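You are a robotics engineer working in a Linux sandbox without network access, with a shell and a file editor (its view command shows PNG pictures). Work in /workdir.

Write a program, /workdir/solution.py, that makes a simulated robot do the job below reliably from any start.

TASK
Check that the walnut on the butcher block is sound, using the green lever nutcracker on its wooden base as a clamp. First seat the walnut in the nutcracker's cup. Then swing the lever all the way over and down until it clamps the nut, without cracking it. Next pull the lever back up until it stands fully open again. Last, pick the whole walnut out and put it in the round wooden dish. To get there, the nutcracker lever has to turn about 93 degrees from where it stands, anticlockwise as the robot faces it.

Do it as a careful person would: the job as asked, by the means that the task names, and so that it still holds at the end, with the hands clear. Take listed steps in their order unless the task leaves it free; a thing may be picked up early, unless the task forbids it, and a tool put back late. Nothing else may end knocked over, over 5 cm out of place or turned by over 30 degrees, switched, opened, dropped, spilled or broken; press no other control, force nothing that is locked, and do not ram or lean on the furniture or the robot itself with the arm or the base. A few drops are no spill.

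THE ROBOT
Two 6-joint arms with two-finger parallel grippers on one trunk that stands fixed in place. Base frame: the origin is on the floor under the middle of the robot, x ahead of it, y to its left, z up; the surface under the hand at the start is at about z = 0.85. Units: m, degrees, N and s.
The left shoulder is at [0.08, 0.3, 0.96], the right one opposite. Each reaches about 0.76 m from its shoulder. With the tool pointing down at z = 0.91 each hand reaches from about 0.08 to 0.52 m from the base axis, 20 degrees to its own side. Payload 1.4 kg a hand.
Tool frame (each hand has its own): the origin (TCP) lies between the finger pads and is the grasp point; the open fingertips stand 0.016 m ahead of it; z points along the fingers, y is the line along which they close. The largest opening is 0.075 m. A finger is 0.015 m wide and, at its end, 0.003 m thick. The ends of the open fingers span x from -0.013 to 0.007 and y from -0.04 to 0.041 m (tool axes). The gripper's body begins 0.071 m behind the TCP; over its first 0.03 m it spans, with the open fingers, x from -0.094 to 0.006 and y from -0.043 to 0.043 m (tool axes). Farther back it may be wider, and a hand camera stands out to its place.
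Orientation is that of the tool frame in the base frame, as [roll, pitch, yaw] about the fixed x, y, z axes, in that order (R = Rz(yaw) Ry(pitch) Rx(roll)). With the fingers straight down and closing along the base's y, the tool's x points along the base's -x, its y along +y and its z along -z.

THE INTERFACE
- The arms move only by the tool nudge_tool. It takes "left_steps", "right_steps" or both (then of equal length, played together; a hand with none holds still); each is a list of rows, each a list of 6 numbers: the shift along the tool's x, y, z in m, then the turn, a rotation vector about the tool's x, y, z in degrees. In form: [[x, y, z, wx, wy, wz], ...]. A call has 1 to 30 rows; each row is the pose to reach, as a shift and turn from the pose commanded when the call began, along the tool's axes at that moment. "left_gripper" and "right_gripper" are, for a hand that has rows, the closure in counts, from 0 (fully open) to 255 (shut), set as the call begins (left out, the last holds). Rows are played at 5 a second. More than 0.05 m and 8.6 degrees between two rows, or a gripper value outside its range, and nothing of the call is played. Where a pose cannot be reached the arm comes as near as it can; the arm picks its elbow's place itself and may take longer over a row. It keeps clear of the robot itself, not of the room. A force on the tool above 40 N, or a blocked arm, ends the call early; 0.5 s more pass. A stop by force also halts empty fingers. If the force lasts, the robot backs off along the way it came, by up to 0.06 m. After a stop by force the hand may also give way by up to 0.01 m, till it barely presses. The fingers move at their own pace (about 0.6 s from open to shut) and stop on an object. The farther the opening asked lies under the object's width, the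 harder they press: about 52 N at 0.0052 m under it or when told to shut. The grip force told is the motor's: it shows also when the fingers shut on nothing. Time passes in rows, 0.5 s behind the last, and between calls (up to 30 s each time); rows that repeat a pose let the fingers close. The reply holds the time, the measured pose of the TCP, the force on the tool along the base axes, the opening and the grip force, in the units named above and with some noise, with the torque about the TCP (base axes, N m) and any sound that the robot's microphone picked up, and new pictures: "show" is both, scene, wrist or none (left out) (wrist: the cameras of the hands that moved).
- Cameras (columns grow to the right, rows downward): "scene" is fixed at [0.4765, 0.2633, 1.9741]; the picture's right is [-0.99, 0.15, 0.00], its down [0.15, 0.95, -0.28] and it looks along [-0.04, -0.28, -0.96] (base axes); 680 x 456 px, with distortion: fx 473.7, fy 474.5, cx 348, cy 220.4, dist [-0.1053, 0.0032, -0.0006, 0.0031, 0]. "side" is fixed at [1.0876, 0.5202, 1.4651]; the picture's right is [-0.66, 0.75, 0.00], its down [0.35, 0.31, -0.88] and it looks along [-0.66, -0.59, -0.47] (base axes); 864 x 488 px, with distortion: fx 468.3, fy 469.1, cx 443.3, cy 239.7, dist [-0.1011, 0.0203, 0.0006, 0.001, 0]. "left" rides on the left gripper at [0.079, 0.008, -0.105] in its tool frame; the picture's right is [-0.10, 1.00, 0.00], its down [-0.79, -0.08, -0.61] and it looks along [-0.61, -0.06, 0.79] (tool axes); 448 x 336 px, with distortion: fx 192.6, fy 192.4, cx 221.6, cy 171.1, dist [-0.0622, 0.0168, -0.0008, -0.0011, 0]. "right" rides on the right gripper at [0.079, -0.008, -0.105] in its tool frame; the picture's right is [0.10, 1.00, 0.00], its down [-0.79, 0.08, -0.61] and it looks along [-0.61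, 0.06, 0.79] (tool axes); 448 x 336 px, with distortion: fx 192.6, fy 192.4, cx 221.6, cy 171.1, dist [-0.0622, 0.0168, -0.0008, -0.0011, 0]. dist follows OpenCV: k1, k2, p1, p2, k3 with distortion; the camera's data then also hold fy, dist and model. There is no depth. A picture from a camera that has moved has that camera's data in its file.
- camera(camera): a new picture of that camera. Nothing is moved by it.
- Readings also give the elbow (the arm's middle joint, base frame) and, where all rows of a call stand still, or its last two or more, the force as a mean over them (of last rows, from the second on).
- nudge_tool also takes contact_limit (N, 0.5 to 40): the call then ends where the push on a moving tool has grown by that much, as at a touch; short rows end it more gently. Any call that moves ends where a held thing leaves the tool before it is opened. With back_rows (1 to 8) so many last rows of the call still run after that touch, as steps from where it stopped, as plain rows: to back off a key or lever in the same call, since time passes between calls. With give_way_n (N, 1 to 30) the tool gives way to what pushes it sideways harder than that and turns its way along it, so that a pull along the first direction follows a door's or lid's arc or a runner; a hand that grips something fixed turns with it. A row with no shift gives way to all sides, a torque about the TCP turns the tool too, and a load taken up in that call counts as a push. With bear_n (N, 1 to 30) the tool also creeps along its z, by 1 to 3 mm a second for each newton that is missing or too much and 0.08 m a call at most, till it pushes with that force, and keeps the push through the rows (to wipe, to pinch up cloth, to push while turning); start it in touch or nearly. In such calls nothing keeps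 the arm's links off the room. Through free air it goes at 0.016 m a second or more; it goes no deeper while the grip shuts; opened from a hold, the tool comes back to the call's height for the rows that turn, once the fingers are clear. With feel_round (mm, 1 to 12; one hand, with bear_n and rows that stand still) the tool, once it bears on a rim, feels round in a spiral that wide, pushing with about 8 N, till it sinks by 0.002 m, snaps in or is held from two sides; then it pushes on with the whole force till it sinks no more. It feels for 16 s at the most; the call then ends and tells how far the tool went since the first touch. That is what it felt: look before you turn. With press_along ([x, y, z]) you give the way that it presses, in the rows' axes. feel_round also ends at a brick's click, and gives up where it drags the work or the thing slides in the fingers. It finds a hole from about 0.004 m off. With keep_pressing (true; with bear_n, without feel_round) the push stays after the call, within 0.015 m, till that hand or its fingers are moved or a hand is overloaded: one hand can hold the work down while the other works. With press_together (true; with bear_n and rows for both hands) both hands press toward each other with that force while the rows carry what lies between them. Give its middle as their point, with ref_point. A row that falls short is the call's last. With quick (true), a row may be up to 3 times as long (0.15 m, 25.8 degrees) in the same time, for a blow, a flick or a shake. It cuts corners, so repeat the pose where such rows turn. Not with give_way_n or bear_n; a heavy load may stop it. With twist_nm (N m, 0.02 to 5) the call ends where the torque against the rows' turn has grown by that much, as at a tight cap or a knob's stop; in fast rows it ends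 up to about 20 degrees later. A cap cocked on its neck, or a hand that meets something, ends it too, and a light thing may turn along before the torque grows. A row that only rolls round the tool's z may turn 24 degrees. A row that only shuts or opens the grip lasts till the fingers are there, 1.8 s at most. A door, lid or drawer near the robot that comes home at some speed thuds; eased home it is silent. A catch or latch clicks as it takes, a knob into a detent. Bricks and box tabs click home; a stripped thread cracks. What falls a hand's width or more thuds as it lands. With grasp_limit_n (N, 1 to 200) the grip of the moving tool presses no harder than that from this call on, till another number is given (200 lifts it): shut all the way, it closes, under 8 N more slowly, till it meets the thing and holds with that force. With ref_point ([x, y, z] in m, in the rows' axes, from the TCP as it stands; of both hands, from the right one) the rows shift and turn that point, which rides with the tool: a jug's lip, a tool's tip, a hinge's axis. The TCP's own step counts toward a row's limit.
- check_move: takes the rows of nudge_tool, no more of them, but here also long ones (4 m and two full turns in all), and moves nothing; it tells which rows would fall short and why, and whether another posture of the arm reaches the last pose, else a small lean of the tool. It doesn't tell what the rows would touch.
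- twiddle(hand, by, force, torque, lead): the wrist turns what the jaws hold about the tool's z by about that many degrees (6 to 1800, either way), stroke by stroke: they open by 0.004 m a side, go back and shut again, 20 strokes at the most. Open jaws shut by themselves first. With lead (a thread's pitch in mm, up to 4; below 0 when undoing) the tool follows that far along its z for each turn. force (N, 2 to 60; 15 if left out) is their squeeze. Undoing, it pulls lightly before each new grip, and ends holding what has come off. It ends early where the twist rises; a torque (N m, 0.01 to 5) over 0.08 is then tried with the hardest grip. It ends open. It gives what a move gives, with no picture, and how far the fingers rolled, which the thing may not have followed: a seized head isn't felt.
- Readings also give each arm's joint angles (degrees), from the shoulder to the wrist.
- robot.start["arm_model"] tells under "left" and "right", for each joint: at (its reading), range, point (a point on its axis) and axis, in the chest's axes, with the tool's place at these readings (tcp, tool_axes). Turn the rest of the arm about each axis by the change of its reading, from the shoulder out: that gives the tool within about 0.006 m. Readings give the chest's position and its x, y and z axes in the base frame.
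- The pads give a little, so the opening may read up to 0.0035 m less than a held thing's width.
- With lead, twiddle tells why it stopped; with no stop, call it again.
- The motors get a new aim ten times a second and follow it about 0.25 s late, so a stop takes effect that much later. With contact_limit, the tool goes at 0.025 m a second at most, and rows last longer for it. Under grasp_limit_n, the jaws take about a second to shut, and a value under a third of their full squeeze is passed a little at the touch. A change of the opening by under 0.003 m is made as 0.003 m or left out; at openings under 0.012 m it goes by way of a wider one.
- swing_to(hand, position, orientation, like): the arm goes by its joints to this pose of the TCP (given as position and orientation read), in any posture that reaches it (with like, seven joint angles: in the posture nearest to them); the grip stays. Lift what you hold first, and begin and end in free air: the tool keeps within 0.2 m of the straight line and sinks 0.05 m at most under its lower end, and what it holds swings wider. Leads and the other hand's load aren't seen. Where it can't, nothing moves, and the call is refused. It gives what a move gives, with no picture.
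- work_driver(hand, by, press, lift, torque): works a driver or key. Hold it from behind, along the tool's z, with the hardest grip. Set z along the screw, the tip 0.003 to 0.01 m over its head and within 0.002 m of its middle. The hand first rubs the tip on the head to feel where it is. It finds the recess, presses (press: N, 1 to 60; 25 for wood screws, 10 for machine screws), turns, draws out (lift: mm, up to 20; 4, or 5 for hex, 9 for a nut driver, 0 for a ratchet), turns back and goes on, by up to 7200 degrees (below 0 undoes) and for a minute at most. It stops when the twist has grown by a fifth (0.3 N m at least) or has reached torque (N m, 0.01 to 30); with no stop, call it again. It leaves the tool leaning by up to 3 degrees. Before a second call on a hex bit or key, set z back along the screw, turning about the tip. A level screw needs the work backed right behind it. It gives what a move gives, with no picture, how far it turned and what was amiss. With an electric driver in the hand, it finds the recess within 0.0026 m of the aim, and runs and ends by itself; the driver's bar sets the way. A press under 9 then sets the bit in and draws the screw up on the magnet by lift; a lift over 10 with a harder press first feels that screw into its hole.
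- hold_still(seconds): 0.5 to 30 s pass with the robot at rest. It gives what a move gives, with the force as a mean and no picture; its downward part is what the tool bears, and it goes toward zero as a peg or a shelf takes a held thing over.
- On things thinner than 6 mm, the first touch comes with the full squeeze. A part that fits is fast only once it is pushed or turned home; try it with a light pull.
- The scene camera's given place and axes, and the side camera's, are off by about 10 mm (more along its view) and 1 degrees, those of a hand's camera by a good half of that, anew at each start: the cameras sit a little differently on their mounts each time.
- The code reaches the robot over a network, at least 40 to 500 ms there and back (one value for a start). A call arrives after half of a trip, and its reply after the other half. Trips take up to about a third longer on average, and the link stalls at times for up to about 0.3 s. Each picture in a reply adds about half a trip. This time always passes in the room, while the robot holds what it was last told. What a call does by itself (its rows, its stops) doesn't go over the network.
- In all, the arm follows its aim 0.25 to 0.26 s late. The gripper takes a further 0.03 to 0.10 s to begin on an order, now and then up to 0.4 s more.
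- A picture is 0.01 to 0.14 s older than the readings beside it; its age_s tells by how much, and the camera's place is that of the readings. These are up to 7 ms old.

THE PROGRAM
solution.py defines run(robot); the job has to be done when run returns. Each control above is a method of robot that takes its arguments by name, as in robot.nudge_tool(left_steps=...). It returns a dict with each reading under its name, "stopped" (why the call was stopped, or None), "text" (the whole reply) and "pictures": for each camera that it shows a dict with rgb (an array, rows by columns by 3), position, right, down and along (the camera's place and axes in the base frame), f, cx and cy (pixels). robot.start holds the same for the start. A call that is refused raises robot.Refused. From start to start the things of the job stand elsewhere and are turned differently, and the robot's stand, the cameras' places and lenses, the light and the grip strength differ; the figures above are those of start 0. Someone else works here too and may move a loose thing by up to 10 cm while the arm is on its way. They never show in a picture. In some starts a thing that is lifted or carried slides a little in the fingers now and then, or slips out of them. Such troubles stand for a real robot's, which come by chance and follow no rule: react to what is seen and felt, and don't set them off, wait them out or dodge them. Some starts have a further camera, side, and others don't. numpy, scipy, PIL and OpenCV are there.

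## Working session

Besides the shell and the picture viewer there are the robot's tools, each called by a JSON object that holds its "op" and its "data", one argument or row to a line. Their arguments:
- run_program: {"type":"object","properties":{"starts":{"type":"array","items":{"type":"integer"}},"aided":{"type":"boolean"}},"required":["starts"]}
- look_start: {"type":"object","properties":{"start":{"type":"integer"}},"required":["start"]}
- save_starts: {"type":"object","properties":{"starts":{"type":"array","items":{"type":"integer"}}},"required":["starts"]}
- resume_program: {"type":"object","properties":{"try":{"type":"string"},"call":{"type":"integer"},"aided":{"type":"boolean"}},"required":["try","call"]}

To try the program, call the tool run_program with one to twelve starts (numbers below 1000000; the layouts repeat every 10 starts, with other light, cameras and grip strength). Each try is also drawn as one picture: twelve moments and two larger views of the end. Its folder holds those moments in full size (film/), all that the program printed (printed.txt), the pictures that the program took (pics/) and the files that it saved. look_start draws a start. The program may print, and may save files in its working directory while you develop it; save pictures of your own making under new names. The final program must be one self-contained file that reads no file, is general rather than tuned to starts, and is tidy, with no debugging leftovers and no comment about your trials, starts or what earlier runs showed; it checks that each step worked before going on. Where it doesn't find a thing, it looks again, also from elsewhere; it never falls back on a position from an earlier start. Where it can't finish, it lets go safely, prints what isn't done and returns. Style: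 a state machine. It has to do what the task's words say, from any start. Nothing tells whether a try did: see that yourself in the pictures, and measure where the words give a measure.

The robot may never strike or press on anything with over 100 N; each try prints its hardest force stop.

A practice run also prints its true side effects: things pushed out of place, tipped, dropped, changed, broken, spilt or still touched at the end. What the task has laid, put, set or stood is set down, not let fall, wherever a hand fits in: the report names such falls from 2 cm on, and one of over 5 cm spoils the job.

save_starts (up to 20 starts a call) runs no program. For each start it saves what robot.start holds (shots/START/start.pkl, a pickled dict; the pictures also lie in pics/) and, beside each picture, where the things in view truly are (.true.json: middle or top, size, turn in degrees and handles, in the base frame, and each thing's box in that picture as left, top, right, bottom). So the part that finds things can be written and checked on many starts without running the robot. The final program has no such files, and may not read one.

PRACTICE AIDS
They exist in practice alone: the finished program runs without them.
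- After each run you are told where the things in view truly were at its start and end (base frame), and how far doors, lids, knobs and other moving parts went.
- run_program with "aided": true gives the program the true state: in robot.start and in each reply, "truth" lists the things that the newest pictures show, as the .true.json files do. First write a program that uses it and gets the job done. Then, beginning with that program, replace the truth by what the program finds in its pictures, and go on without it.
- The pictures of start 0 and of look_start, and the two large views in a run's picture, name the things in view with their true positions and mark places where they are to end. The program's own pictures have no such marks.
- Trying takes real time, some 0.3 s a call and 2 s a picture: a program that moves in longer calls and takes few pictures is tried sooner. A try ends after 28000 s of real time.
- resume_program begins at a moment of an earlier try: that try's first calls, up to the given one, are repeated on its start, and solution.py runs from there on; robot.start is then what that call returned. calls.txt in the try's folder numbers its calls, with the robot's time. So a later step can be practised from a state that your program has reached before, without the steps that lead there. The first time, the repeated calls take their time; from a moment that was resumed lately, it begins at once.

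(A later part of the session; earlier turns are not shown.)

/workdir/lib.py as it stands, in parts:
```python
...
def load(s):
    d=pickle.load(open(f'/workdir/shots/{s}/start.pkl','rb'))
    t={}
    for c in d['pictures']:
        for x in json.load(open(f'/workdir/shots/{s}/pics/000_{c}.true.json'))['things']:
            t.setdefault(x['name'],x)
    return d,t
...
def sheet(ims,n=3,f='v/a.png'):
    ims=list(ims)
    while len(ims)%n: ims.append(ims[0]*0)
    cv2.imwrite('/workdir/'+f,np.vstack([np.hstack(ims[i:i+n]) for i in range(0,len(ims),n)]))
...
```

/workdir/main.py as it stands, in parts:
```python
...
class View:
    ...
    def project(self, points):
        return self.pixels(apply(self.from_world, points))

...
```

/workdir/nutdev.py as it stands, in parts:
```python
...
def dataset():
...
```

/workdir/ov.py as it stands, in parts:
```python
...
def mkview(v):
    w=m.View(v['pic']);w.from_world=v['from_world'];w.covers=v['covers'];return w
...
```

```bash
cd /workdir; cat src/e_job.py
```

```text
# ---------------------------------------------------------------- the job

FLAT_HOLD, CUP_HOLD = np.array([-0.001, 0, 0.009]), np.array([0.002, 0, 0.0125])
FLAT_OPENING, CUP_OPENING = 0.06, 0.05
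NUT_GRIP, HANDLE_GRIP, CLAMP_LAG = 25, 8, 11
MAX_SETBACKS = 10


class Job:
    """The state machine: each state is a method that returns the next one, or None at the end."""

    def __init__(self, robot):
        self.robot, self.room = robot, Room()
        self.arms = [Arm(robot, side, self.room) for side in ("left", "right")]
        self.arm = self.target = self.handle_grip = None
        self.clamped = False

    def run(self):
        state, setbacks = self.prepare, 0
        while state is not None:
            try:
                state = state()
            except (Setback, self.robot.Refused) as trouble:
                print(f"{state.__name__}: {trouble}")
                setbacks += 1
                state = self.recover if setbacks <= MAX_SETBACKS else self.give_up

    # -- looking round and deciding

    def prepare(self):
        """Lift the hands off the table and learn how their cameras sit."""
        for arm in self.arms:
            calibrated = arm.calibrate_mount()
            arm.follow([shifted(arm.where(), 0.09 * UP)])
            if not calibrated:
                arm.calibrate_mount()
            arm.follow([arm.park_pose()], 0.035)
            arm.parked = True
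        return self.survey

    def survey(self):
        for arm in self.arms:
            arm.park()
        view = View(self.robot.camera(camera="scene")["pictures"]["scene"])
        survey_table(view, self.room)
        return self.decide

    def goal(self):
        if self.clamped:
            return self.room.resting(self.room.dish)
        return self.room.resting(self.room.cracker[:3, 3])

    def decide(self):
        room = self.room
        if room.in_cup(room.nut) and not self.clamped or room.lever < LEVER_OPEN - 4:
            return self.take_handle
        if self.clamped and room.from_dish(room.nut) < DISH_FLOOR_RADIUS:
            return self.finish
        return self.pick

    def finish(self):
        for arm in self.arms:
            arm.park()
        print("Done: the walnut was clamped, the lever stands open and the walnut lies in the dish.")

    # -- moving the walnut

    def grip_at(self, arm, centre, hold=None):
        in_cup = self.room.in_cup(centre)
        if hold is None:
            hold = CUP_HOLD if in_cup else FLAT_HOLD
        return arm.best_grip(centre, hold, CUP_OPENING if in_cup else FLAT_OPENING)

    def choose_carrier(self):
        """The arm that takes the walnut and where to: its goal, or the board for the other arm."""
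        relay = self.room.resting(apply(self.room.cracker, (0.11, 0, 0)))
        places = (self.room.nut, self.goal(), relay)
        left, right = ([self.grip_at(arm, place)[1] for place in places] for arm in self.arms)
        plans = []
        for arm, own, other in zip(self.arms, (left, right), (right, left)):
            plans.append((min(own[0], own[1]), arm, places[1]))
            if np.linalg.norm(relay - self.room.nut) > 0.04:
                plans.append((0.8 * min(own[0], own[2], other[2], other[1]), arm, relay))
        worth, arm, target = max(plans, key=lambda plan: plan[0])
        if worth < 0:
            raise Setback("the walnut or its goal is out of reach")
        return arm, target

    def use(self, arm):
        """Park the other arm, and let this one get its bearings from a safe distance."""
        for other in self.arms:
            if other is not arm:
                other.park()
        self.arm, cup = arm, self.room.cracker[:3, 3]
        if not arm.parked:
            return
        for aside, distance, tilt in ((10, 0.14, 52), (30, 0.18, 40)):
            heading = -arm.sign * aside - 15 * (arm.sign > 0)
            arm.travel(pose(cup + about("z", heading) @ (-distance, 0, 0.16), pointing(heading, tilt)), 0.035)
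            if arm.look().located:
                return
        raise Setback(f"the nutcracker does not show in the {arm.side} hand's camera")

    def pick(self):
        room = self.room
        arm, self.target = self.choose_carrier()
        self.use(arm)
        arm.set_fingers(CUP_OPENING if room.in_cup(room.nut) else FLAT_OPENING)
        grip, _ = self.grip_at(arm, room.nut)
        for attempt in range(4):
            arm.travel(shifted(grip, HOVER * UP) if attempt else arm.vantage(grip))
            before, expected = room.nut, apply(inverse(arm.where()), room.nut)
            room.nut = locate_nut(arm, arm.look(), before)
            if room.nut is None:
                raise Setback("the walnut is not where it was")
            if np.linalg.norm(room.nut - before) > 0.04:
                return self.decide
            grip = shifted(grip, room.nut - before) if attempt else self.grip_at(arm, room.nut)[0]
            if attempt and np.linalg.norm(apply(inverse(arm.where()), room.nut) - expected) < 0.007:
                break
        arm.settle(shifted(grip, 0.022 * UP), (0.002, 0.002, 0.008))
        arm.follow([grip], 0.006)
        arm.settle(grip, 0.0018, 3)
        arm.set_fingers(0, NUT_GRIP)
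        if not arm.holds_nut():
            raise Setback("the fingers missed the walnut")
        arm.held = apply(inverse(arm.where()), room.nut) * (1, 0, 1)
        room.nut = None
        arm.rise()
        return self.place

    def place(self):
        room, arm = self.room, self.arm
        in_cup = room.in_cup(self.target)
        grip, _ = self.grip_at(arm, self.target, None if in_cup else arm.held)
        grip = shifted(grip, (self.target - apply(grip, arm.held)) * (1, 1, 0) + 0.001 * UP)
        for target in (arm.vantage(grip), shifted(grip, HOVER * UP)):
            arm.travel(target, 0.015)
            arm.look()
        arm.settle(shifted(grip, 0.018 * UP), (0.002, 0.002, 0.008))
        arm.follow([grip], 0.005)
        arm.settle(grip, 0.0018, 3)
        arm.held = None
        arm.set_fingers(arm.opening + 0.014)
        arm.rise()
        room.nut = self.target
        room.nut = locate_nut(arm, arm.look(), self.target)
        if room.nut is None:
            raise Setback("the walnut did not stay where it was set down")
        return self.survey

    # -- working the lever

    def handle_pose(self, angle, grip):
        return self.room.cracker @ lever_frame(angle) @ grip

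    def lever_angle(self):
        """The lever's angle as told by the hand that holds it."""
        point = apply(self.arm.where() @ inverse(self.handle_grip), HANDLE)
        x, _, z = self.room.on_cracker(point) - HINGE
        return np.degrees(np.arctan2(z, x) - np.arctan2(HANDLE[2], HANDLE[0]))

    def choose_handle_grip(self):
        """The arm, and its pose in the lever's frame, that can best follow the whole swing."""
        plans, angles = [], np.arange(LEVER_ON_NUT - 14, LEVER_OPEN + 8, 7)
        for arm, side, slant in itertools.product(self.arms, (-1, 1), (0, 6, 12, 18)):
            axes = about("y", -HANDLE_SLANT) @ np.array([(-1, 0, 0), (0, 0, side), (0, side, 0)]).T @ about("y", -slant)
            grip = pose(HANDLE + 0.004 * axes[:, 2], axes)
            poses = np.array([self.handle_pose(angle, grip) for angle in angles])
            spare, elbow, gap = arm.assess(poses, hand_balls(0.03), with_lever=False)
            worth = min(spare.min(), elbow.min() - 15, 1000 * gap[angles >= LEVER_ON_NUT].min(), 20) + 0.1 * min(elbow.min(), 60) - 0.1 * slant
            plans.append((worth, arm, grip))
        worth, arm, grip = max(plans, key=lambda plan: plan[0])
        if worth < 0:
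            raise Setback("no arm can follow the lever")
        return arm, grip

    def swing(self, to, step=3.0):
        count = int(np.ceil(abs(to - self.room.lever) / step))
        angles = np.linspace(self.room.lever, to, count + 1)[1:]
        self.arm.follow([self.handle_pose(angle, self.handle_grip) for angle in angles])
        self.room.lever = to
        if not 0.015 < self.arm.opening < 0.035:
            raise Setback("the handle slipped out of the fingers")

    def take_handle(self):
        room = self.room
        arm, grip = self.choose_handle_grip()
        self.use(arm)
        arm.set_fingers(MAX_OPENING)
        at = self.handle_pose(room.lever, grip)
        before = shifted(at, -0.06 * at[:3, 2])
        arm.travel(before)
        arm.settle(before, 0.003, 2)
        arm.follow([at], 0.012)
        arm.settle(at, 0.003, 2)
        self.handle_grip = grip
        arm.set_fingers(0, HANDLE_GRIP)
        if not 0.015 < arm.opening < 0.035:
            raise Setback("the fingers missed the handle")
        return self.clamp if room.in_cup(room.nut) and not self.clamped else self.reopen

    def lean_on_stop(self, way, lag, limit):
        """Swing on in small steps till the lever trails the command by lag; its angle there."""
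        while way * (self.room.lever - self.lever_angle()) < lag:
            if way * (self.room.lever - limit) > 0:
                raise Setback("the lever met no stop")
            self.swing(self.room.lever + 2 * way, 1.0)
        return self.lever_angle()

    def clamp(self):
        """The arm is a soft spring: a command that leads the handle by CLAMP_LAG presses with some 7 N."""
        self.swing(LEVER_ON_NUT + 8)
        angle = self.lean_on_stop(-1, CLAMP_LAG, LEVER_ON_NUT - CLAMP_LAG - 5)
        self.arm.play([self.arm.command] * 4)
        if abs(angle - LEVER_ON_NUT) > 6:
            raise Setback(f"the lever stopped at {angle:.0f} degrees, not on the walnut")
        self.clamped = True
        return self.reopen

    def reopen(self):
        self.swing(LEVER_OPEN - 4)
        self.lean_on_stop(1, 3, LEVER_OPEN + 8)
        self.swing(self.lever_angle() + 1, 1.0)
        self.let_go_of_handle()
        return self.survey

    def let_go_of_handle(self):
        self.room.lever = min(self.lever_angle(), LEVER_OPEN)
        arm, self.handle_grip = self.arm, None
        arm.set_fingers(MAX_OPENING)
        here = arm.where()
        arm.follow([shifted(here, -0.06 * here[:3, 2])], 0.015)

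    # -- setbacks

    def recover(self):
        arm = self.arm
        if self.handle_grip is not None:
            self.let_go_of_handle()
        elif arm is not None and arm.held is not None and arm.holds_nut():
            arm.rise()
            return self.place
        elif arm is not None and not arm.parked:
            arm.held = None
            arm.rise()
        return self.survey

    def give_up(self):
        print("Not done.")


def run(robot):
    Job(robot).run()
```

```bash
cd /workdir; cat nutdev.py t14.py t15.py; cat data.py ov.py lib.py
```

```text
from data import *
import cv2,time,os
from ov import mkview
def dataset():
    if os.path.exists('nutset.pkl'): return pickle.load(open('nutset.pkl','rb'))
    out=[];seen=set()
    for v in list(allviews('0*'))+list(startviews()):
        T=v['truth']
        if 'walnut' not in T or v['run'].startswith('004'): continue
        C=m.pose(T['nutcracker cup']['top'][:2]+[.85],m.about('z',T['nutcracker cup']['yaw']));c=np.array(T['walnut']['centre'])
        if v['kind']=='scene':
            key=(v['run'].split('_')[-1],v['cam'],tuple(np.round(c,2)))
            if key in seen or v['run'].startswith('shot'): continue
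            seen.add(key);w=m.View(v['pic']);f=m.find_cracker(w,95)
            if f is None: print('no cracker',v['run'],v['cam'],w.fit);continue
            v['from_world']=w.from_world@f@m.inverse(C)
        elif v['held'] is not None or v['state'] not in('pick','place','take_handle'): continue
        else: v['from_world']=v['from_world']@v['cracker']@m.inverse(C)
        v['C']=C;v['c']=c;v['dish']=np.array(T['nut dish']['centre']);out.append(v)
    pickle.dump(out,open('nutset.pkl','wb'));return out
if __name__=='__main__':
    if os.path.exists('nutset.pkl'): os.remove('nutset.pkl')
    D=dataset();import collections;print(collections.Counter(v['cam'] for v in D))
from nutdev import *
from scipy.ndimage import maximum_filter
np.set_printoptions(precision=2,suppress=True,linewidth=200)
D=dataset();N=24;th=np.arange(N)*2*np.pi/N
def omap(w,sig,eps):
    L=cv2.GaussianBlur(w.log,(0,0),sig) if sig else w.log
    ch=np.dstack([L[...,1],2.5*(L[...,0]-L[...,1]),1.0*(L[...,1]-L[...,2])])
    gx=cv2.Sobel(ch,-1,1,0)/8;gy=cv2.Sobel(ch,-1,0,1)/8
    e=(gx*gx+gy*gy).sum(-1)
    return np.dstack([(gx*gx-gy*gy).sum(-1),2*(gx*gy).sum(-1)])/(e+eps**2)[...,None]
def feats(w,cs,O):
    X=m.apply(w.from_world,cs);ray=X/np.linalg.norm(X,axis=1,keepdims=True)
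    e1=np.cross(ray,w.from_world[:3,2]+1e-3);e1/=np.linalg.norm(e1,axis=1,keepdims=True);e2=np.cross(e1,ray)
    p=w.pixels(X);j1=w.pixels(X+.0145*e1)-p;j2=w.pixels(X+.0145*e2)-p
    d=j1[:,None]*np.cos(th)[:,None]+j2[:,None]*np.sin(th)[:,None];t=-j1[:,None]*np.sin(th)[:,None]+j2[:,None]*np.cos(th)[:,None]
    n2=-np.stack([t[...,0]**2-t[...,1]**2,2*t[...,0]*t[...,1]],-1)/(t*t).sum(-1,keepdims=True)
    ev=np.array([(w.sample(O,p[:,None]+k*d)*n2).sum(-1) for k in(.92,1.02,1.12,1.22,1.32)])
    best=ev.max(0)
    S=lambda im,k:w.sample(im,p[:,None]+k*d)
    inn=np.concatenate([S(w.log,.25),S(w.log,.6)],1);out=S(w.log,1.6)
    mi=inn.mean(1);mo=np.median(out,1)
    rg=lambda a:a[...,0]-a[...,1];gb=lambda a:a[...,1]-a[...,2]
    hue=lambda k:S(w.hue,k)
    F=dict(ring=best.mean(1),ringmean=ev.mean((0,2)),low=np.sort(best,1)[:,:N//2].mean(1),pair=np.minimum(best[:,:N//2],best[:,N//2:]).mean(1),
      wood=np.concatenate([S(w.wood,.25),S(w.wood,.7)],1).mean(1),dark=np.clip(mi[:,1]-mo[:,1],-1,.3),std=np.minimum(inn[...,1].std(1),.4),
      drg=np.clip(rg(mi)-rg(mo),-.15,.15),dgb=np.clip(gb(mi)-gb(mo),-.3,.3),dhue=np.clip(hue(.5).mean(1)-np.median(hue(1.6),1),-5,5),
      under=np.clip(S(w.log,1.35)[...,1].min(1)-mi[:,1],-1,.3),
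      top=(S(w.log,.7)[...,1]*np.sin(th)).mean(1),rim=np.clip(S(w.log,.3)[...,1].mean(1)-S(w.log,.9)[...,1].mean(1),-.4,.4),
      blue=np.clip((lambda a,b:(a[...,2]-a[...,0]).mean(1)-(b[...,2]-b[...,0]).mean(1))(S(w.log,.3),S(w.log,.85)),-.2,.2),
      inring=(w.sample(O,p[:,None]+.7*d)*n2).sum(-1).mean(1),outring=(w.sample(O,p[:,None]+1.65*d)*n2).sum(-1).mean(1))
    ok=w.shows(p)&w.uncovered(X)&(X[:,2]>.05)
    return F,ok,np.linalg.norm(j1,axis=1)
rows=[]
for i,v in enumerate(D):
    w=mkview(v);room=m.Room();room.cracker=v['C'];room.dish=v['dish'];c=v['c']
    Xc=m.apply(w.from_world,c);dist=np.linalg.norm(Xc);wrist=v['kind']=='look'
    if not w.shows(w.project(c)) or not w.uncovered(Xc[None],8)[0]: continue
    if wrist and dist>.25: continue
    g=np.stack(np.meshgrid(*( [np.arange(-.12,.12,.0025)+c[k]+.001 for k in(0,1)] if wrist else [np.arange(.34,.72,.003),np.arange(-.5,.5,.003)]),indexing='ij'),-1)
    cs=np.dstack([g,0*g[...,0]]);cs[...,2]=room.floor(cs)+.0145;cs=cs.reshape(-1,3)
    O=omap(w,1.0 if wrist else 0,.012 if wrist else .025)
    F,ok,r=feats(w,cs,O);ok&=m.in_reach(cs)
    s=(F['ring']*ok*(F['wood']>.4)).reshape(g.shape[:2]);pk=np.flatnonzero((s==maximum_filter(s,5))&(s>0));pk=pk[np.argsort(-s.ravel()[pk])][:40]
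    ray=Xc/dist;off=m.apply(w.from_world,cs[pk])-Xc;perp=np.linalg.norm(off-np.outer(off@ray,ray),axis=1)
    for k,pp in zip(pk,perp): rows.append((i,v['cam'],pp,{a:b[k] for a,b in F.items()},cs[k],r[k]))
pickle.dump(rows,open('rows.pkl','wb'))
import pickle,numpy as np,sys
from nutdev import dataset
from scipy.optimize import minimize
np.set_printoptions(precision=2,suppress=True,linewidth=200)
D=dataset();rows=pickle.load(open('rows.pkl','rb'))
for cams in(('left','right'),('scene',),('side',)):
    R=[r for r in rows if r[1] in cams];ids=np.array([r[0] for r in R]);pp=np.array([r[2] for r in R]);allk=list(R[0][3])
    pos=np.zeros(len(R),bool)
    for i in set(ids):
        k=np.flatnonzero((ids==i)&(pp<.008))
        if len(k): pos[k[0]]=True
    neg=pp>.011
    def ev(keys,show=False):
        X=np.array([[r[3][k] for k in keys] for r in R],float);sd=X.std(0);Z=(X-X.mean(0))/sd
        def f(w):
            s=Z@w[1:]+w[0];return 10*np.logaddexp(0,-s[pos]).sum()+np.logaddexp(0,s[neg]).sum()+.5*(w[1:]**2).sum()
        o=minimize(f,np.zeros(len(keys)+1));W=o.x[1:]/sd;W/=abs(W[0]);s=X@W;bad=[];mg=[]
        for i in sorted(set(ids)):
            a=s[(ids==i)&(pp<.008)].max(initial=-9);b=s[(ids==i)&neg].max(initial=-9);mg.append((a-b,a,b))
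            if a<b: bad.append((D[i]['run'][-2:],D[i]['n']))
        if show: print(cams,dict(zip(keys,W.round(2).tolist())),'loss %.0f'%o.fun,'bad',len(bad),'of',len(mg),bad[:10],'margin',np.percentile(np.array(mg)[:,0],(5,10,50)),'pos',np.percentile(np.array(mg)[:,1],(2,10,50)),'neg',np.percentile(np.array(mg)[:,2],(50,90,100)))
        return o.fun
    keys=['ring'];ev(keys,True)
    for _ in range(5):
        keys.append(min((k for k in allk if k not in keys),key=lambda k:ev(keys+[k])));ev(keys,True)
import pickle,glob,numpy as np,main as m
from lib import load
def allviews(pat='*',kind=None):
    for f in sorted(glob.glob(f'/workdir/runs/{pat}/log.pkl')):
        L=pickle.load(open(f,'rb'))
        if not isinstance(L,dict): continue
        for v in L['views']:
            if kind is None or v['kind']==kind:
                v['run']=f.split('/')[-2];yield v
def startviews(rng=range(20)):
    for s in rng:
        st,T=load(s)
        for c in('scene','side'):
            if c in st['pictures']:
                p=st['pictures'][c];yield dict(kind='scene',cam=c,run='shot%d'%s,n=0,state='start',pic=p,truth=T,from_world=m.View(p).from_world,covers=[])
import pickle,sys,numpy as np,cv2,main as m
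from lib import sheet
def mkview(v):
    w=m.View(v['pic']);w.from_world=v['from_world'];w.covers=v['covers'];return w
def overlay(v,k=1.5,w=None):
    w=w or mkview(v);im=cv2.resize(v['pic']['rgb'][...,::-1],None,fx=k,fy=k,interpolation=cv2.INTER_CUBIC)
    if v['kind']=='look':
        _,px,_,kinds=w.outline(m.base_parts()+m.lever_parts(v['lever']),w.from_world@v['cracker'],4)
        for p,kd in zip(px,kinds): cv2.circle(im,tuple(((p+.5)*k*16-8).astype(int)),14,(255,255,0) if kd=='green' else (255,0,255),-1,cv2.LINE_AA,4)
    if 'walnut' in v['truth']:
        p=w.project(np.array(v['truth']['walnut']['centre']));cv2.drawMarker(im,tuple(int(x) for x in np.clip((p+.5)*k,-50,3000)),(0,255,0),0,8)
    cv2.putText(im,'%s %s %d %s'%(v['state'],v['cam'],v['n'],'' if v.get('located',True) else 'LOST'),(5,im.shape[0]-8),0,.6,(0,255,255),2)
    return im
if __name__=='__main__':
    L=pickle.load(open(f'runs/{sys.argv[1]}/log.pkl','rb'));ns=[int(x) for x in sys.argv[2:]]
    V=[v for v in L['views'] if v['kind']=='look' and (not ns or v['n'] in ns)]
    k=1.5 if len(V)<=6 else 1
    sheet([overlay(v,k) for v in V],2 if k>1 else (3 if len(V)<=12 else 4))
import pickle, json, numpy as np, cv2
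def load(s):
    d=pickle.load(open(f'/workdir/shots/{s}/start.pkl','rb'))
    t={}
    for c in d['pictures']:
        for x in json.load(open(f'/workdir/shots/{s}/pics/000_{c}.true.json'))['things']:
            t.setdefault(x['name'],x)
    return d,t
def proj(p,X):
    X=np.atleast_2d(np.asarray(X,float))-np.asarray(p['position'])
    x=X@np.asarray(p['right']);y=X@np.asarray(p['down']);z=X@np.asarray(p['along'])
    x=x/z;y=y/z;k1,k2,p1,p2,k3=p['dist'];r2=x*x+y*y
    g=1+k1*r2+k2*r2*r2+k3*r2**3
    xd=x*g+2*p1*x*y+p2*(r2+2*x*x);yd=y*g+p1*(r2+2*y*y)+2*p2*x*y
    return np.stack([p['f']*xd+p['cx'],p['fy']*yd+p['cy']],-1)
def runpics(run,cams=('left','right')):
    st,log=pickle.load(open(f'/workdir/runs/{run}/log.pkl','rb'))
    out=[]
    for tag,cmd,r in [('start',None,st)]+log:
        for c,p in r.get('pictures',{}).items():
            if c in cams: out.append((tag,c,p,r))
    return st,out
def sheet(ims,n=3,f='v/a.png'):
    ims=list(ims)
    while len(ims)%n: ims.append(ims[0]*0)
    cv2.imwrite('/workdir/'+f,np.vstack([np.hstack(ims[i:i+n]) for i in range(0,len(ims),n)]))
def box_edges(lo,hi):
    import itertools
    V=np.array(list(itertools.product(*zip(lo,hi))))
    return [(V[i],V[j]) for i in range(8) for j in range(i) if bin(i^j).count('1')==1]
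def draw(im,p,segs,col=(255,255,0),k=1,off=(0,0)):
    for a,b in segs:
        X=np.linspace(a,b,12)
        if ((X-p['position'])@p['along']).min()<0.02: continue
        c=(X-p['position']);r=np.hypot(c@p['right'],c@p['down'])/(c@p['along'])
        X=X[r<1.7]
        if len(X)<2: continue
        uv=((proj(p,X)-off+.5)*k-.5)
        cv2.polylines(im,[(uv*16).astype(np.int32)],False,col,1,cv2.LINE_AA,4)
def rays(p,uv):
    uv=np.asarray(uv,float).reshape(-1,1,2)
    K=np.array([[p['f'],0,p['cx']],[0,p['fy'],p['cy']],[0,0,1]])
    xy=cv2.undistortPointsIter(uv,K,np.asarray(p['dist'],float),None,None,(3,30,1e-9)).reshape(-1,2)
    return xy[:,:1]*p['right']+xy[:,1:]*p['down']+p['along']
def toolcam(p,r,h):
    from scipy.spatial.transform import Rotation as Rot
    R=Rot.from_euler('xyz',r[h+'_orientation'],degrees=True).as_matrix();t=np.array(r[h+'_position'])
    q=dict(p);q['position']=R.T@(p['position']-t)
    for k in('right','down','along'):q[k]=R.T@p[k]
    return q
```

```bash
cd /workdir; ls runs; cat runs/008*start3[0-9]/trace.txt 2>/dev/null | head -90; cat t11.py t13.py calls.py
```

```text
002_start4
003_start11
003_start4
003_start5
004_start20
005_start20
006_start21
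006_start22
006_start23
006_start24
007_start25
007_start26
007_start27
007_start31
008_start28
008_start29
008_start30
008_start32
008_start33
008_start34
008_start35
008_start37
prepare call 0 t=0.0 nut None true [0.589, 0.304, 0.865] lever 95.0
survey call 6 t=6.6 nut None true [0.589, 0.304, 0.865] lever 95.0
decide call 8 t=6.6 nut [0.589  0.304  0.8645] true [0.589, 0.304, 0.865] lever 95.0
pick call 8 t=6.6 nut [0.589  0.304  0.8645] true [0.589, 0.304, 0.865] lever 95.0
   look 10 left fit 269 0.91 err [ 4.3  4.9 -9.6  1.3  2.7 -0. ] sd [1.7 3.6 1.5 0.5 0.6 0.8]
   look 13 left fit 64 0.80 err [ 3.8  1.5 -7.6 -0.7  2.6  1.5] sd [10.3  7.3 10.5  1.6  2.3  1.7]
   look 15 left fit 67 0.80 err [-2.6  5.8 -1.4 -0.9  2.6  1.2] sd [3.6 2.6 3.3 1.5 2.2 1.6]
   look 17 left fit 58 0.77 err [-2.2  5.9 -1.3 -1.   2.9  1.2] sd [3.3 2.3 2.9 1.4 2.  1.5]
   settle 19 calls 2 miss [-0.8 -0.8  3.3 -0.2 -0.2  0.1] lead [-1.3 -0.6 -5. ] F [0.7, 0.2, 1.2] op 0.0601 nut [0.589, 0.304, 0.865]
   settle 23 calls 3 miss [ 1.2 -0.6  1.  -0.1 -0.1 -0. ] lead [ 1.2 -1.6  7.4] F [8.0, 0.9, 1.1] op 0.0601 nut [0.589, 0.304, 0.865]
place call 25 t=30.4 nut None true [0.588, 0.3, 0.894] lever 95.0
   look 27 left fit 124 0.69 err [ 0.4  6.1 -8.4  0.4  2.5  0.6] sd [1.1 2.  1.  0.7 0.6 0.5]
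   settle 29 calls 1 miss [-0.2 -1.7  2.9 -0.2 -0.  -0. ] lead [-0.2 -1.7 -5.4] F [-1.0, 1.1, -0.2] op 0.0338 nut [0.541, -0.023, 0.923]
   look 30 left fit 84 0.57 err [ 1.3  6.7 -8.8  0.3  2.5  0.4] sd [0.9 1.6 0.8 0.6 0.6 0.5]
   settle 31 calls 1 miss [ 0.3  0.9 -0.5  0.  -0.2  0.4] lead [ 0.2 -0.8 -5.9] F [-4.5, 2.1, -0.6] op 0.0338 nut [0.539, -0.027, 0.915]
   settle 36 calls 2 miss [ 0.7 -0.1 -1.9  0.1  0.2 -0. ] lead [ 0.7 -0.1  7.7] F [7.2, -3.4, 0.7] op 0.048 nut [0.541, -0.019, 0.887]
   look 37 left fit 115 0.65 err [ 1.6  6.5 -8.7  0.4  2.5  0.4] sd [0.8 1.5 0.8 0.5 0.5 0.5]
survey call 37 t=45.7 nut [ 0.541  -0.019   0.8855] true [0.541, -0.019, 0.887] lever 95.0
decide call 40 t=50.2 nut [ 0.541  -0.019   0.8855] true [0.541, -0.019, 0.887] lever 95.0
take_handle call 40 t=50.2 nut [ 0.541  -0.019   0.8855] true [0.541, -0.019, 0.887] lever 95.0
   look 42 right fit 243 0.89 err [ 2.  -1.9 -4.1  1.   1.3  1. ] sd [2.3 1.4 2.5 0.3 0.8 0.6]
   settle 45 calls 1 miss [ 1.6  0.3 -0.  -0.1  0.1 -0.1] lead [ 1.6 -2.2 -5.6] F [1.2, 1.2, 2.2] op 0.075 nut [0.541, -0.019, 0.887]
   settle 47 calls 1 miss [-0.2 -0.1  0.9  0.1  0.   0.2] lead [ 3.4 -0.1 -1.2] F [-3.9, -1.5, -1.1] op 0.075 nut [0.541, -0.019, 0.887]
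clamp call 48 t=66.9 nut [ 0.541  -0.019   0.8855] true [0.541, -0.019, 0.887] lever 94.2
   lean cmd -10.0 is 2.5 [-6.5, -6.1, 6.3] 0.0226 [57.2, 73.7, 0.0, 57.5, -51.4, 137.0, -93.2]
reopen call 60 t=85.3 nut [ 0.541  -0.019   0.8855] true [0.542, -0.019, 0.886] lever 2.5
   lean cmd 99.0 is 95.9 [4.8, 5.6, 1.3] 0.022 [29.7, 8.0, 0.0, 120.4, -54.0, 120.5, 5.5]
survey call 69 t=101.3 nut [ 0.541  -0.019   0.8855] true [0.541, -0.02, 0.887] lever 95.0
decide call 72 t=104.9 nut [ 0.541  -0.02    0.8855] true [0.541, -0.02, 0.887] lever 95.0
pick call 72 t=104.9 nut [ 0.541  -0.02    0.8855] true [0.541, -0.02, 0.887] lever 95.0
   look 74 left fit 230 0.91 err [ 3.2  6.  -9.8  1.   2.6 -0.2] sd [1.9 3.  1.8 0.4 0.7 0.7]
   look 77 left fit 144 0.75 err [ 0.5  2.5 -7.7  1.   2.9  0.5] sd [1.2 2.1 1.3 0.7 0.6 0.8]
   look 79 left fit 121 0.80 err [ 2.5  5.  -8.4  0.7  2.9  0.5] sd [1.  1.8 0.9 0.6 0.5 0.7]
   settle 80 calls 1 miss [ 1.2  0.3  0.4 -0.3 -0.6  0.4] lead [ 1.1 -2.3 -4.5] F [-3.9, 2.2, -0.9] op 0.0508 nut [0.541, -0.02, 0.887]
   settle 85 calls 2 miss [ 0.  -1.4 -0.3  0.  -0.1 -0.1] lead [ 0.  -1.4 10.1] F [4.1, -1.5, 0.2] op 0.0332 nut [0.541, -0.019, 0.917]
place call 85 t=124.0 nut None true [0.541, -0.019, 0.917] lever 95.0
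   look 87 left fit 274 0.87 err [-0.3  3.5 -5.4  0.1  3.1  0.3] sd [0.8 1.5 0.9 0.5 0.5 0.4]
   look 89 left fit 275 0.81 err [-0.6  3.9 -5.3  0.2  3.   0.4] sd [0.7 1.1 0.7 0.4 0.4 0.4]
   settle 90 calls 1 miss [-2.  -0.6 -3.6  0.   0.6 -0.2] lead [ 0.1  1.1 -6.7] F [-0.2, 0.7, 1.9] op 0.0332 nut [0.545, 0.08, 0.904]
   settle 92 calls 1 miss [-0.9  0.5 -1.7  0.2  0.3  0.1] lead [-0.9  0.5 -5. ] F [1.6, 1.0, 0.6] op 0.0332 nut [0.544, 0.08, 0.884]
   look 95 left fit 284 0.83 err [-0.1  5.1 -5.3  0.2  3.   0.6] sd [0.7 1.1 0.7 0.4 0.3 0.4]
survey call 95 t=135.0 nut [0.53   0.093  0.8812] true [0.53, 0.093, 0.88] lever 95.0
decide call 98 t=138.7 nut [0.53   0.093  0.8812] true [0.53, 0.093, 0.88] lever 95.0
pick call 98 t=138.7 nut [0.53   0.093  0.8812] true [0.53, 0.093, 0.88] lever 95.0
   look 100 right fit 269 0.90 err [ 3.1 -2.8 -4.   0.9  1.6  1.3] sd [2.2 1.4 2.4 0.3 0.7 0.6]
   look 103 right fit 149 0.92 err [-0.4 -4.4 -5.3  1.1  0.7  0.7] sd [1.4 0.9 1.1 0.4 0.6 0.7]
   settle 105 calls 1 miss [ 0.4 -0.8 -3.2 -0.3  0.5  0.2] lead [ 0.4 -0.8  9. ] F [10.6, 10.1, 1.4] op 0.0598 nut [0.53, 0.093, 0.88]
   look 106 right fit 138 0.87 err [-0.7 -4.6 -6.3  0.8  0.8  0.8] sd [1.1 0.7 0.8 0.3 0.5 0.6]
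   settle 107 calls 1 miss [ 1.4 -1.  -2.5 -0.4  0.1 -0.2] lead [ 1.2 -1.2  6.6] F [7.9, 6.9, 0.5] op 0.0598 nut [0.53, 0.093, 0.88]
   settle 111 calls 3 miss [ 0.7  1.1  2.2  0.4 -0.5  0.1] lead [ 2.2 -1.3 -0.1] F [-5.3, -3.4, -0.8] op 0.0598 nut [0.53, 0.093, 0.88]
   settle 114 calls 1 miss [ 0.4  0.5  2.2  0.4 -0.4 -0. ] lead [ 2.2  0.5 12.5] F [-1.2, -0.8, -2.9] op 0.0304 nut [0.531, 0.092, 0.908]
place call 114 t=162.6 nut None true [0.531, 0.092, 0.908] lever 95.0
   look 117 right fit 16 0.73 err [-0.7 -4.6 -6.3  0.8  0.8  0.8] sd [16.  16.  16.   2.5  2.5  2.5]
   settle 119 calls 1 miss [-0.3 -0.8  2.3 -0.1 -0.1 -0.1] lead [-0.3 -0.8 -5.9] F [0.0, 0.4, 1.5] op 0.0304 nut [0.55, -0.323, 0.903]
   look 120 right fit 8 0.68 err [-0.7 -4.6 -6.3  0.8  0.8  0.8] sd [16.  16.  16.   2.5  2.5  2.5]
   settle 121 calls 1 miss [-0.6 -0.9 -2.  -0.1 -0.  -0.1] lead [-0.6 -0.9 -7.9] F [0.3, 0.6, 1.7] op 0.0304 nut [0.55, -0.323, 0.895]
   settle 123 calls 1 miss [ 0.7 -0.8 -1.8  0.   0.1 -0. ] lead [ 1.9 -0.8 -3.7] F [-3.4, -0.3, 0.3] op 0.0304 nut [0.548, -0.323, 0.877]
   settle 126 calls 1 miss [-0.2 -0.2 -0.6  0.   0.   0. ] lead [-0.2 -0.2  6. ] F [4.7, 0.5, -0.7] op 0.0443 nut [0.542, -0.329, 0.869]
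   look 127 right fit 19 0.85 err [-0.7 -4.6 -6.3  0.8  0.8  0.8] sd [16.  16.  16.   2.5  2.5  2.5]
survey call 127 t=182.4 nut [ 0.542 -0.329  0.869] true [0.542, -0.329, 0.869] lever 95.0
decide call 130 t=185.1 nut [ 0.542 -0.329  0.869] true [0.542, -0.329, 0.869] lever 95.0
finish call 130 t=185.1 nut [ 0.542 -0.329  0.869] true [0.542, -0.329, 0.869] lever 95.0
prepare call 0 t=0.0 nut None true [0.403, 0.256, 0.865] lever 95.0
survey call 6 t=8.7 nut None true [0.403, 0.256, 0.865] lever 95.0
decide call 8 t=8.7 nut [0.403  0.256  0.8645] true [0.403, 0.256, 0.865] lever 95.0
pick call 8 t=8.7 nut [0.403  0.256  0.8645] true [0.403, 0.256, 0.865] lever 95.0
   look 10 left fit 272 0.87 err [  3.9   6.8 -11.4   1.6   3.4   0.7] sd [1.6 3.4 1.4 0.5 0.6 0.8]
   look 13 left fit 143 0.77 err [-0.2  6.1 -2.1 -0.9  3.7  0.5] sd [6.2 3.7 5.  0.6 0.9 1.1]
   look 15 left fit 120 0.76 err [ 0.5  6.  -2.9 -1.   3.7  0.7] sd [5.5 2.8 4.2 0.6 0.7 1. ]
   settle 16 calls 1 miss [ 0.3  0.1 -0.8 -0.1 -0.2 -0.1] lead [-0.8  0.1 -4.6] F [0.0, 0.3, 1.5] op 0.0598 nut [0.403, 0.256, 0.865]
   settle 20 calls 3 miss [-0.6 -0.2 -1.6 -0.1  0.   0. ] lead [ 0.8 -0.2 -0.9] F [-4.1, 0.3, -0.8] op 0.0598 nut [0.403, 0.256, 0.865]
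   settle 23 calls 1 miss [-0.1 -0.5 -1.5  0.   0.2 -0.1] lead [ 1.8 -0.5  5.1] F [-1.9, 0.8, -2.4] op 0.0354 nut [0.402, 0.253, 0.896]
place call 23 t=36.1 nut None true [0.402, 0.253, 0.896] lever 95.0
   look 25 left fit 122 0.76 err [-1.8 14.6 -7.4 -0.1  3.1  1. ] sd [1.  3.2 0.8 0.7 0.5 0.4]
   look 27 left fit 123 0.72 err [-0.7 15.7 -8.6 -0.1  2.8  0.8] sd [0.8 1.  0.7 0.5 0.5 0.4]
   settle 29 calls 2 miss [ 1.6 -0.2  7.5 -0.4 -0.5  0. ] lead [ 0.7 -1.5 -2.1] F [-6.5, 3.2, -1.7] op 0.0354 nut [0.54, -0.035, 0.901]
   look 33 left fit 98 0.58 err [-1.2 15.3 -8.6 -0.   2.7  0.6] sd [0.8 1.1 0.8 0.5 0.5 0.5]
survey call 33 t=51.9 nut [ 0.539  -0.021   0.8855] true [0.539, -0.021, 0.886] lever 95.0
decide call 36 t=57.1 nut [ 0.539  -0.021   0.8855] true [0.539, -0.021, 0.886] lever 95.0
take_handle call 36 t=57.1 nut [ 0.539  -0.021   0.8855] true [0.539, -0.021, 0.886] lever 95.0
   look 38 right fit 248 0.89 err [ 4.7 -7.1 -8.8 -0.2  1.9 -1.2] sd [2.3 1.4 2.6 0.3 0.9 0.6]
   settle 41 calls 1 miss [-0.2 -1.6 -2.7 -0.1  0.3 -0.2] lead [-0.2 -1.6 -6.3] F [-0.9, -0.4, 3.4] op 0.0751 nut [0.539, -0.021, 0.886]
   settle 43 calls 1 miss [-1.1  0.2  1.2 -0.2 -0.3 -0.3] lead [2.  0.2 1.2] F [-3.5, -0.8, -0.5] op 0.0751 nut [0.539, -0.021, 0.886]
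clamp call 44 t=77.0 nut [ 0.539  -0.021   0.8855] true [0.539, -0.021, 0.886] lever 93.4
   lean cmd -10.0 is 2.1 [-6.7, -9.9, 6.1] 0.0214 [57.0, 73.1, 0.0, 58.6, -52.3, 136.8, -93.4]
reopen call 56 t=98.2 nut [ 0.539  -0.021   0.8855] true [0.54, -0.021, 0.886] lever 1.0
   lean cmd 101.0 is 97.0 [5.4, 5.3, 1.9] 0.0241 [28.8, 6.6, 0.0, 121.6, -54.2, 117.2, 8.7]
survey call 66 t=119.3 nut [ 0.539  -0.021   0.8855] true [0.54, -0.021, 0.886] lever 95.0
decide call 69 t=123.2 nut [ 0.54   -0.021   0.8855] true [0.54, -0.021, 0.886] lever 95.0
pick call 69 t=123.2 nut [ 0.54   -0.021   0.8855] true [0.54, -0.021, 0.886] lever 95.0
from data import *
import time,sys
np.set_printoptions(precision=1,suppress=True,linewidth=200)
seen=set();E=[]
for v in list(allviews('*','scene'))+list(startviews()):
    T=v['truth'];key=(v['run'].split('_')[-1],v['cam'],T['nutcracker lever']['now'],tuple(T['nutcracker cup']['top']))
    if key in seen or v['cam']!=sys.argv[1]: continue
    seen.add(key)
    w=m.View(v['pic']);t=time.time();r=m.find_cracker(w);f=w.fit
    if r is None: print(v['run'],v['n'],'NONE',f);continue
    C=m.pose(T['nutcracker cup']['top'][:2]+[.85],m.about('z',T['nutcracker cup']['yaw']));d=m.difference(r[0],C)
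    dish=m.find_dish(w,r[0]);de=None if dish is None else (m.apply(C@m.inverse(r[0]),dish)-T['nut dish']['centre'])[:2]*1000
    E.append(d[:2]*1000)
    print(v['run'],v['n'],'err',d[:2]*1000,'%.1f'%np.degrees(d[5]),f[0],'%.2f'%f[1],'lever',r[1],T['nutcracker lever']['now'],'dish',de,'%.2f %.2f'%w.fit,'%.1fs'%(time.time()-t))
print(np.std(E,0))
from data import *
import sys
np.set_printoptions(precision=1,suppress=True,linewidth=200)
for v in allviews(sys.argv[1],'look'):
    if v['held'] is None or not v['located']: continue
    W=m.displaced(v['read'],v['error']);c=np.array(v['truth']['walnut']['centre'])
    h=m.apply(m.inverse(W),c)
    print(v['run'],v['n'],v['cam'],'believed',v['held']*1000,'true',h*1000,'diff',(h-v['held'])*1000,'op',v['opening'],'sd',np.sqrt(np.diag(v['doubt']))[:3]*1000,'tilt %.0f'%np.degrees(np.arccos(-W[2,2])))
import pickle,sys,numpy as np,main as m
np.set_printoptions(precision=1,suppress=True,linewidth=200);U=np.r_[[1000]*3,[57.3]*3]
L=pickle.load(open(f'runs/{sys.argv[1]}/log.pkl','rb'));a,b=int(sys.argv[2]),int(sys.argv[3])
rd=lambda r,h:m.pose(r[h+'_position'],m.about('xyz',r[h+'_orientation']))
cmd={h:rd(L['start'],h) for h in('left','right')}
for n,state,name,k,r in L['calls']:
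    for h in('left','right'):
        if h+'_steps' in k:
            row=np.array(k[h+'_steps'][-1]);cmd[h]=cmd[h]@m.pose(row[:3],m.turn(np.radians(row[3:])))
            if a<=n<=b:
                print(n,state,h,len(k[h+'_steps']),'t=%.1f'%r['clock'],'read',np.array(r[h+'_position'])*1000,'cmd-read',m.difference(cmd[h],rd(r,h))*U,'F',r[h+'_force'],r[h+'_opening'],r[h+'_gripper_force'],'q',r[h+'_joint angles'] if len(sys.argv)>4 else '')
                t=[l for l in r['text'].split('\n') if not l.startswith(('left_','right_','clock','chest'))]
                if len(sys.argv)>4 and sys.argv[4]=='t': print('     ',' | '.join(t)[:400])
```

```bash
cd /workdir; cat > t16.py <<'E'
import pickle,numpy as np,cv2,main as m
from nutdev import dataset
from ov import mkview
from lib import sheet
D=dataset();rows=pickle.load(open('rows.pkl','rb'))
W=dict(ring=1,top=.24,ringmean=-.23,under=-.03,inring=-.06,rim=.08)
R=[r for r in rows if r[1] in('left','right')];ims=[]
for i in sorted({r[0] for r in R}):
    Q=[r for r in R if r[0]==i];s=np.array([sum(W[k]*r[3][k] for k in W) for r in Q]);o=np.argsort(-s)
    if Q[o[0]][2]<.008: continue
    v=D[i];w=mkview(v);k=1.5
    im=cv2.resize(v['pic']['rgb'][...,::-1],None,fx=k,fy=k,interpolation=cv2.INTER_CUBIC)
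    for j,c in zip(o[:2],((0,0,255),(255,0,0))):
        p=w.project(Q[j][4]);cv2.circle(im,tuple(((p+.5)*k).astype(int)),int(Q[j][5]*k*1.1),c,1,cv2.LINE_AA)
    p=w.project(v['c']);cv2.drawMarker(im,tuple(((p+.5)*k).astype(int)),(0,255,0),0,8)
    cv2.putText(im,'%s %d %s %.0f'%(v['run'],v['n'],v['state'],Q[o[0]][2]*1000),(5,im.shape[0]-8),0,.6,(0,255,255),2);ims.append(im)
    print(v['run'],v['n'],s[o[:3]].round(2),[round(Q[j][2]*1000) for j in o[:3]])
sheet(ims,3)
E
python3 t16.py
```

```text
005_start20 15 [0.74 0.72 0.67] [12, 9, 61]
007_start31 159 [0.78 0.68 0.65] [9, 44, 93]
008_start28 13 [0.85 0.55 0.55] [9, 48, 36]
008_start28 121 [0.77 0.7  0.64] [10, 9, 52]
008_start34 122 [0.8  0.68 0.64] [16, 23, 26]
008_start37 35 [0.78 0.71 0.67] [9, 2, 5]
```

View /workdir/v/a.png

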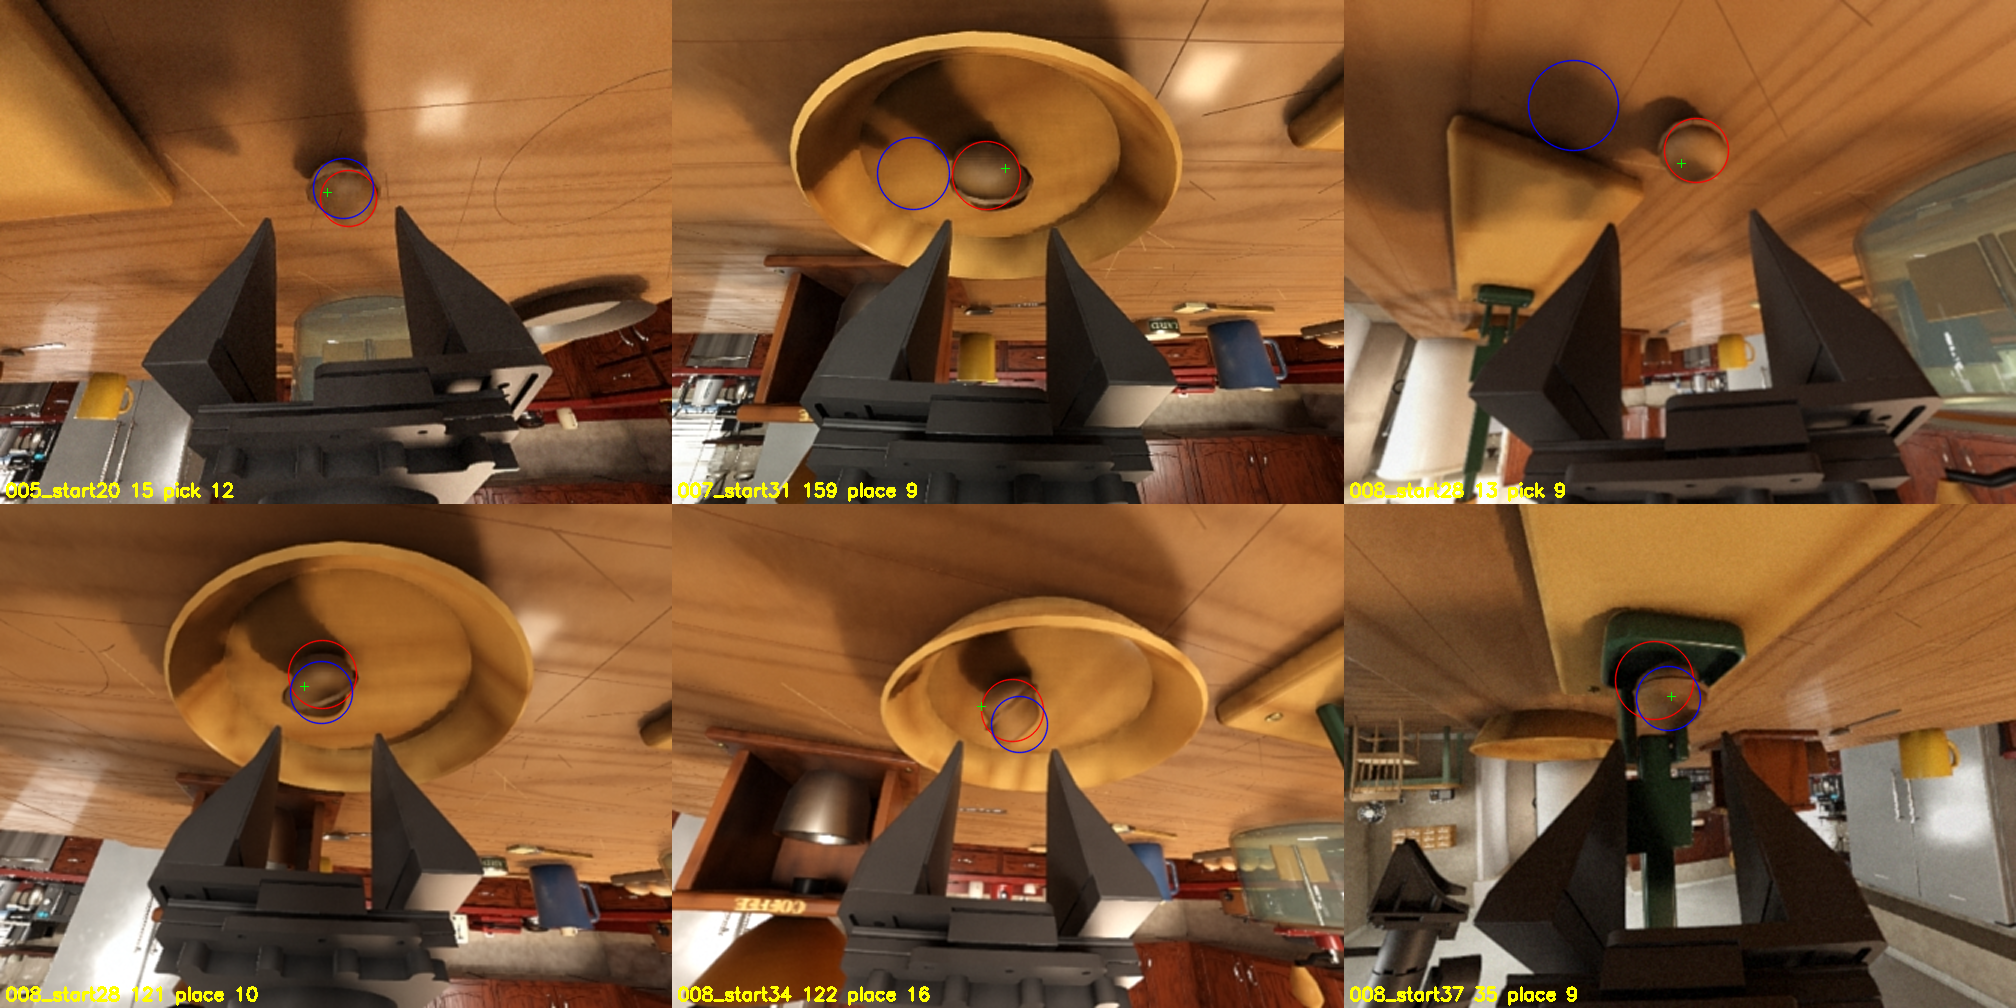

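```bash
cd /workdir; python3 - <<'E'
from lib import load
d,t=load(0);print(t['walnut'])
d,t=load(3);print(t['walnut'])
E
cat > t17.py <<'E'
import pickle,numpy as np,cv2,main as m,sys
from nutdev import dataset
from ov import mkview
from lib import sheet
D=dataset();rows=pickle.load(open('rows.pkl','rb'))
W=dict(ring=1,top=.24,ringmean=-.23,under=-.03,inring=-.06,rim=.08)
R=[r for r in rows if r[1] in('left','right')];out=[]
for i in sorted({r[0] for r in R}):
    Q=[r for r in R if r[0]==i];s=np.array([sum(W[k]*r[3][k] for k in W) for r in Q]);out.append((i,Q[s.argmax()][4],s.max()))
pickle.dump(out,open('coarse.pkl','wb'))
ims=[]
for i,c,s in out[::2]:
    v=D[i];w=mkview(v);p=w.project(c)
    im=cv2.getRectSubPix(v['pic']['rgb'][...,::-1].copy(),(80,80),tuple(p));im=cv2.resize(im,None,fx=2.2,fy=2.2,interpolation=cv2.INTER_CUBIC);ims.append(im)
sheet(ims,11)
E
python3 t17.py
```

```text
{'name': 'walnut', 'centre': [0.589, 0.304, 0.865], 'size': [0.037, 0.029, 0.029], 'yaw': 76.0, 'tilt': 0, 'foot_top_z': [0.85, 0.879], 'box': [302, 378, 317, 396]}
{'name': 'walnut', 'centre': [0.51, 0.278, 0.865], 'size': [0.037, 0.029, 0.029], 'yaw': 48.0, 'tilt': 0, 'foot_top_z': [0.85, 0.879], 'box': [389, 363, 406, 383]}
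```

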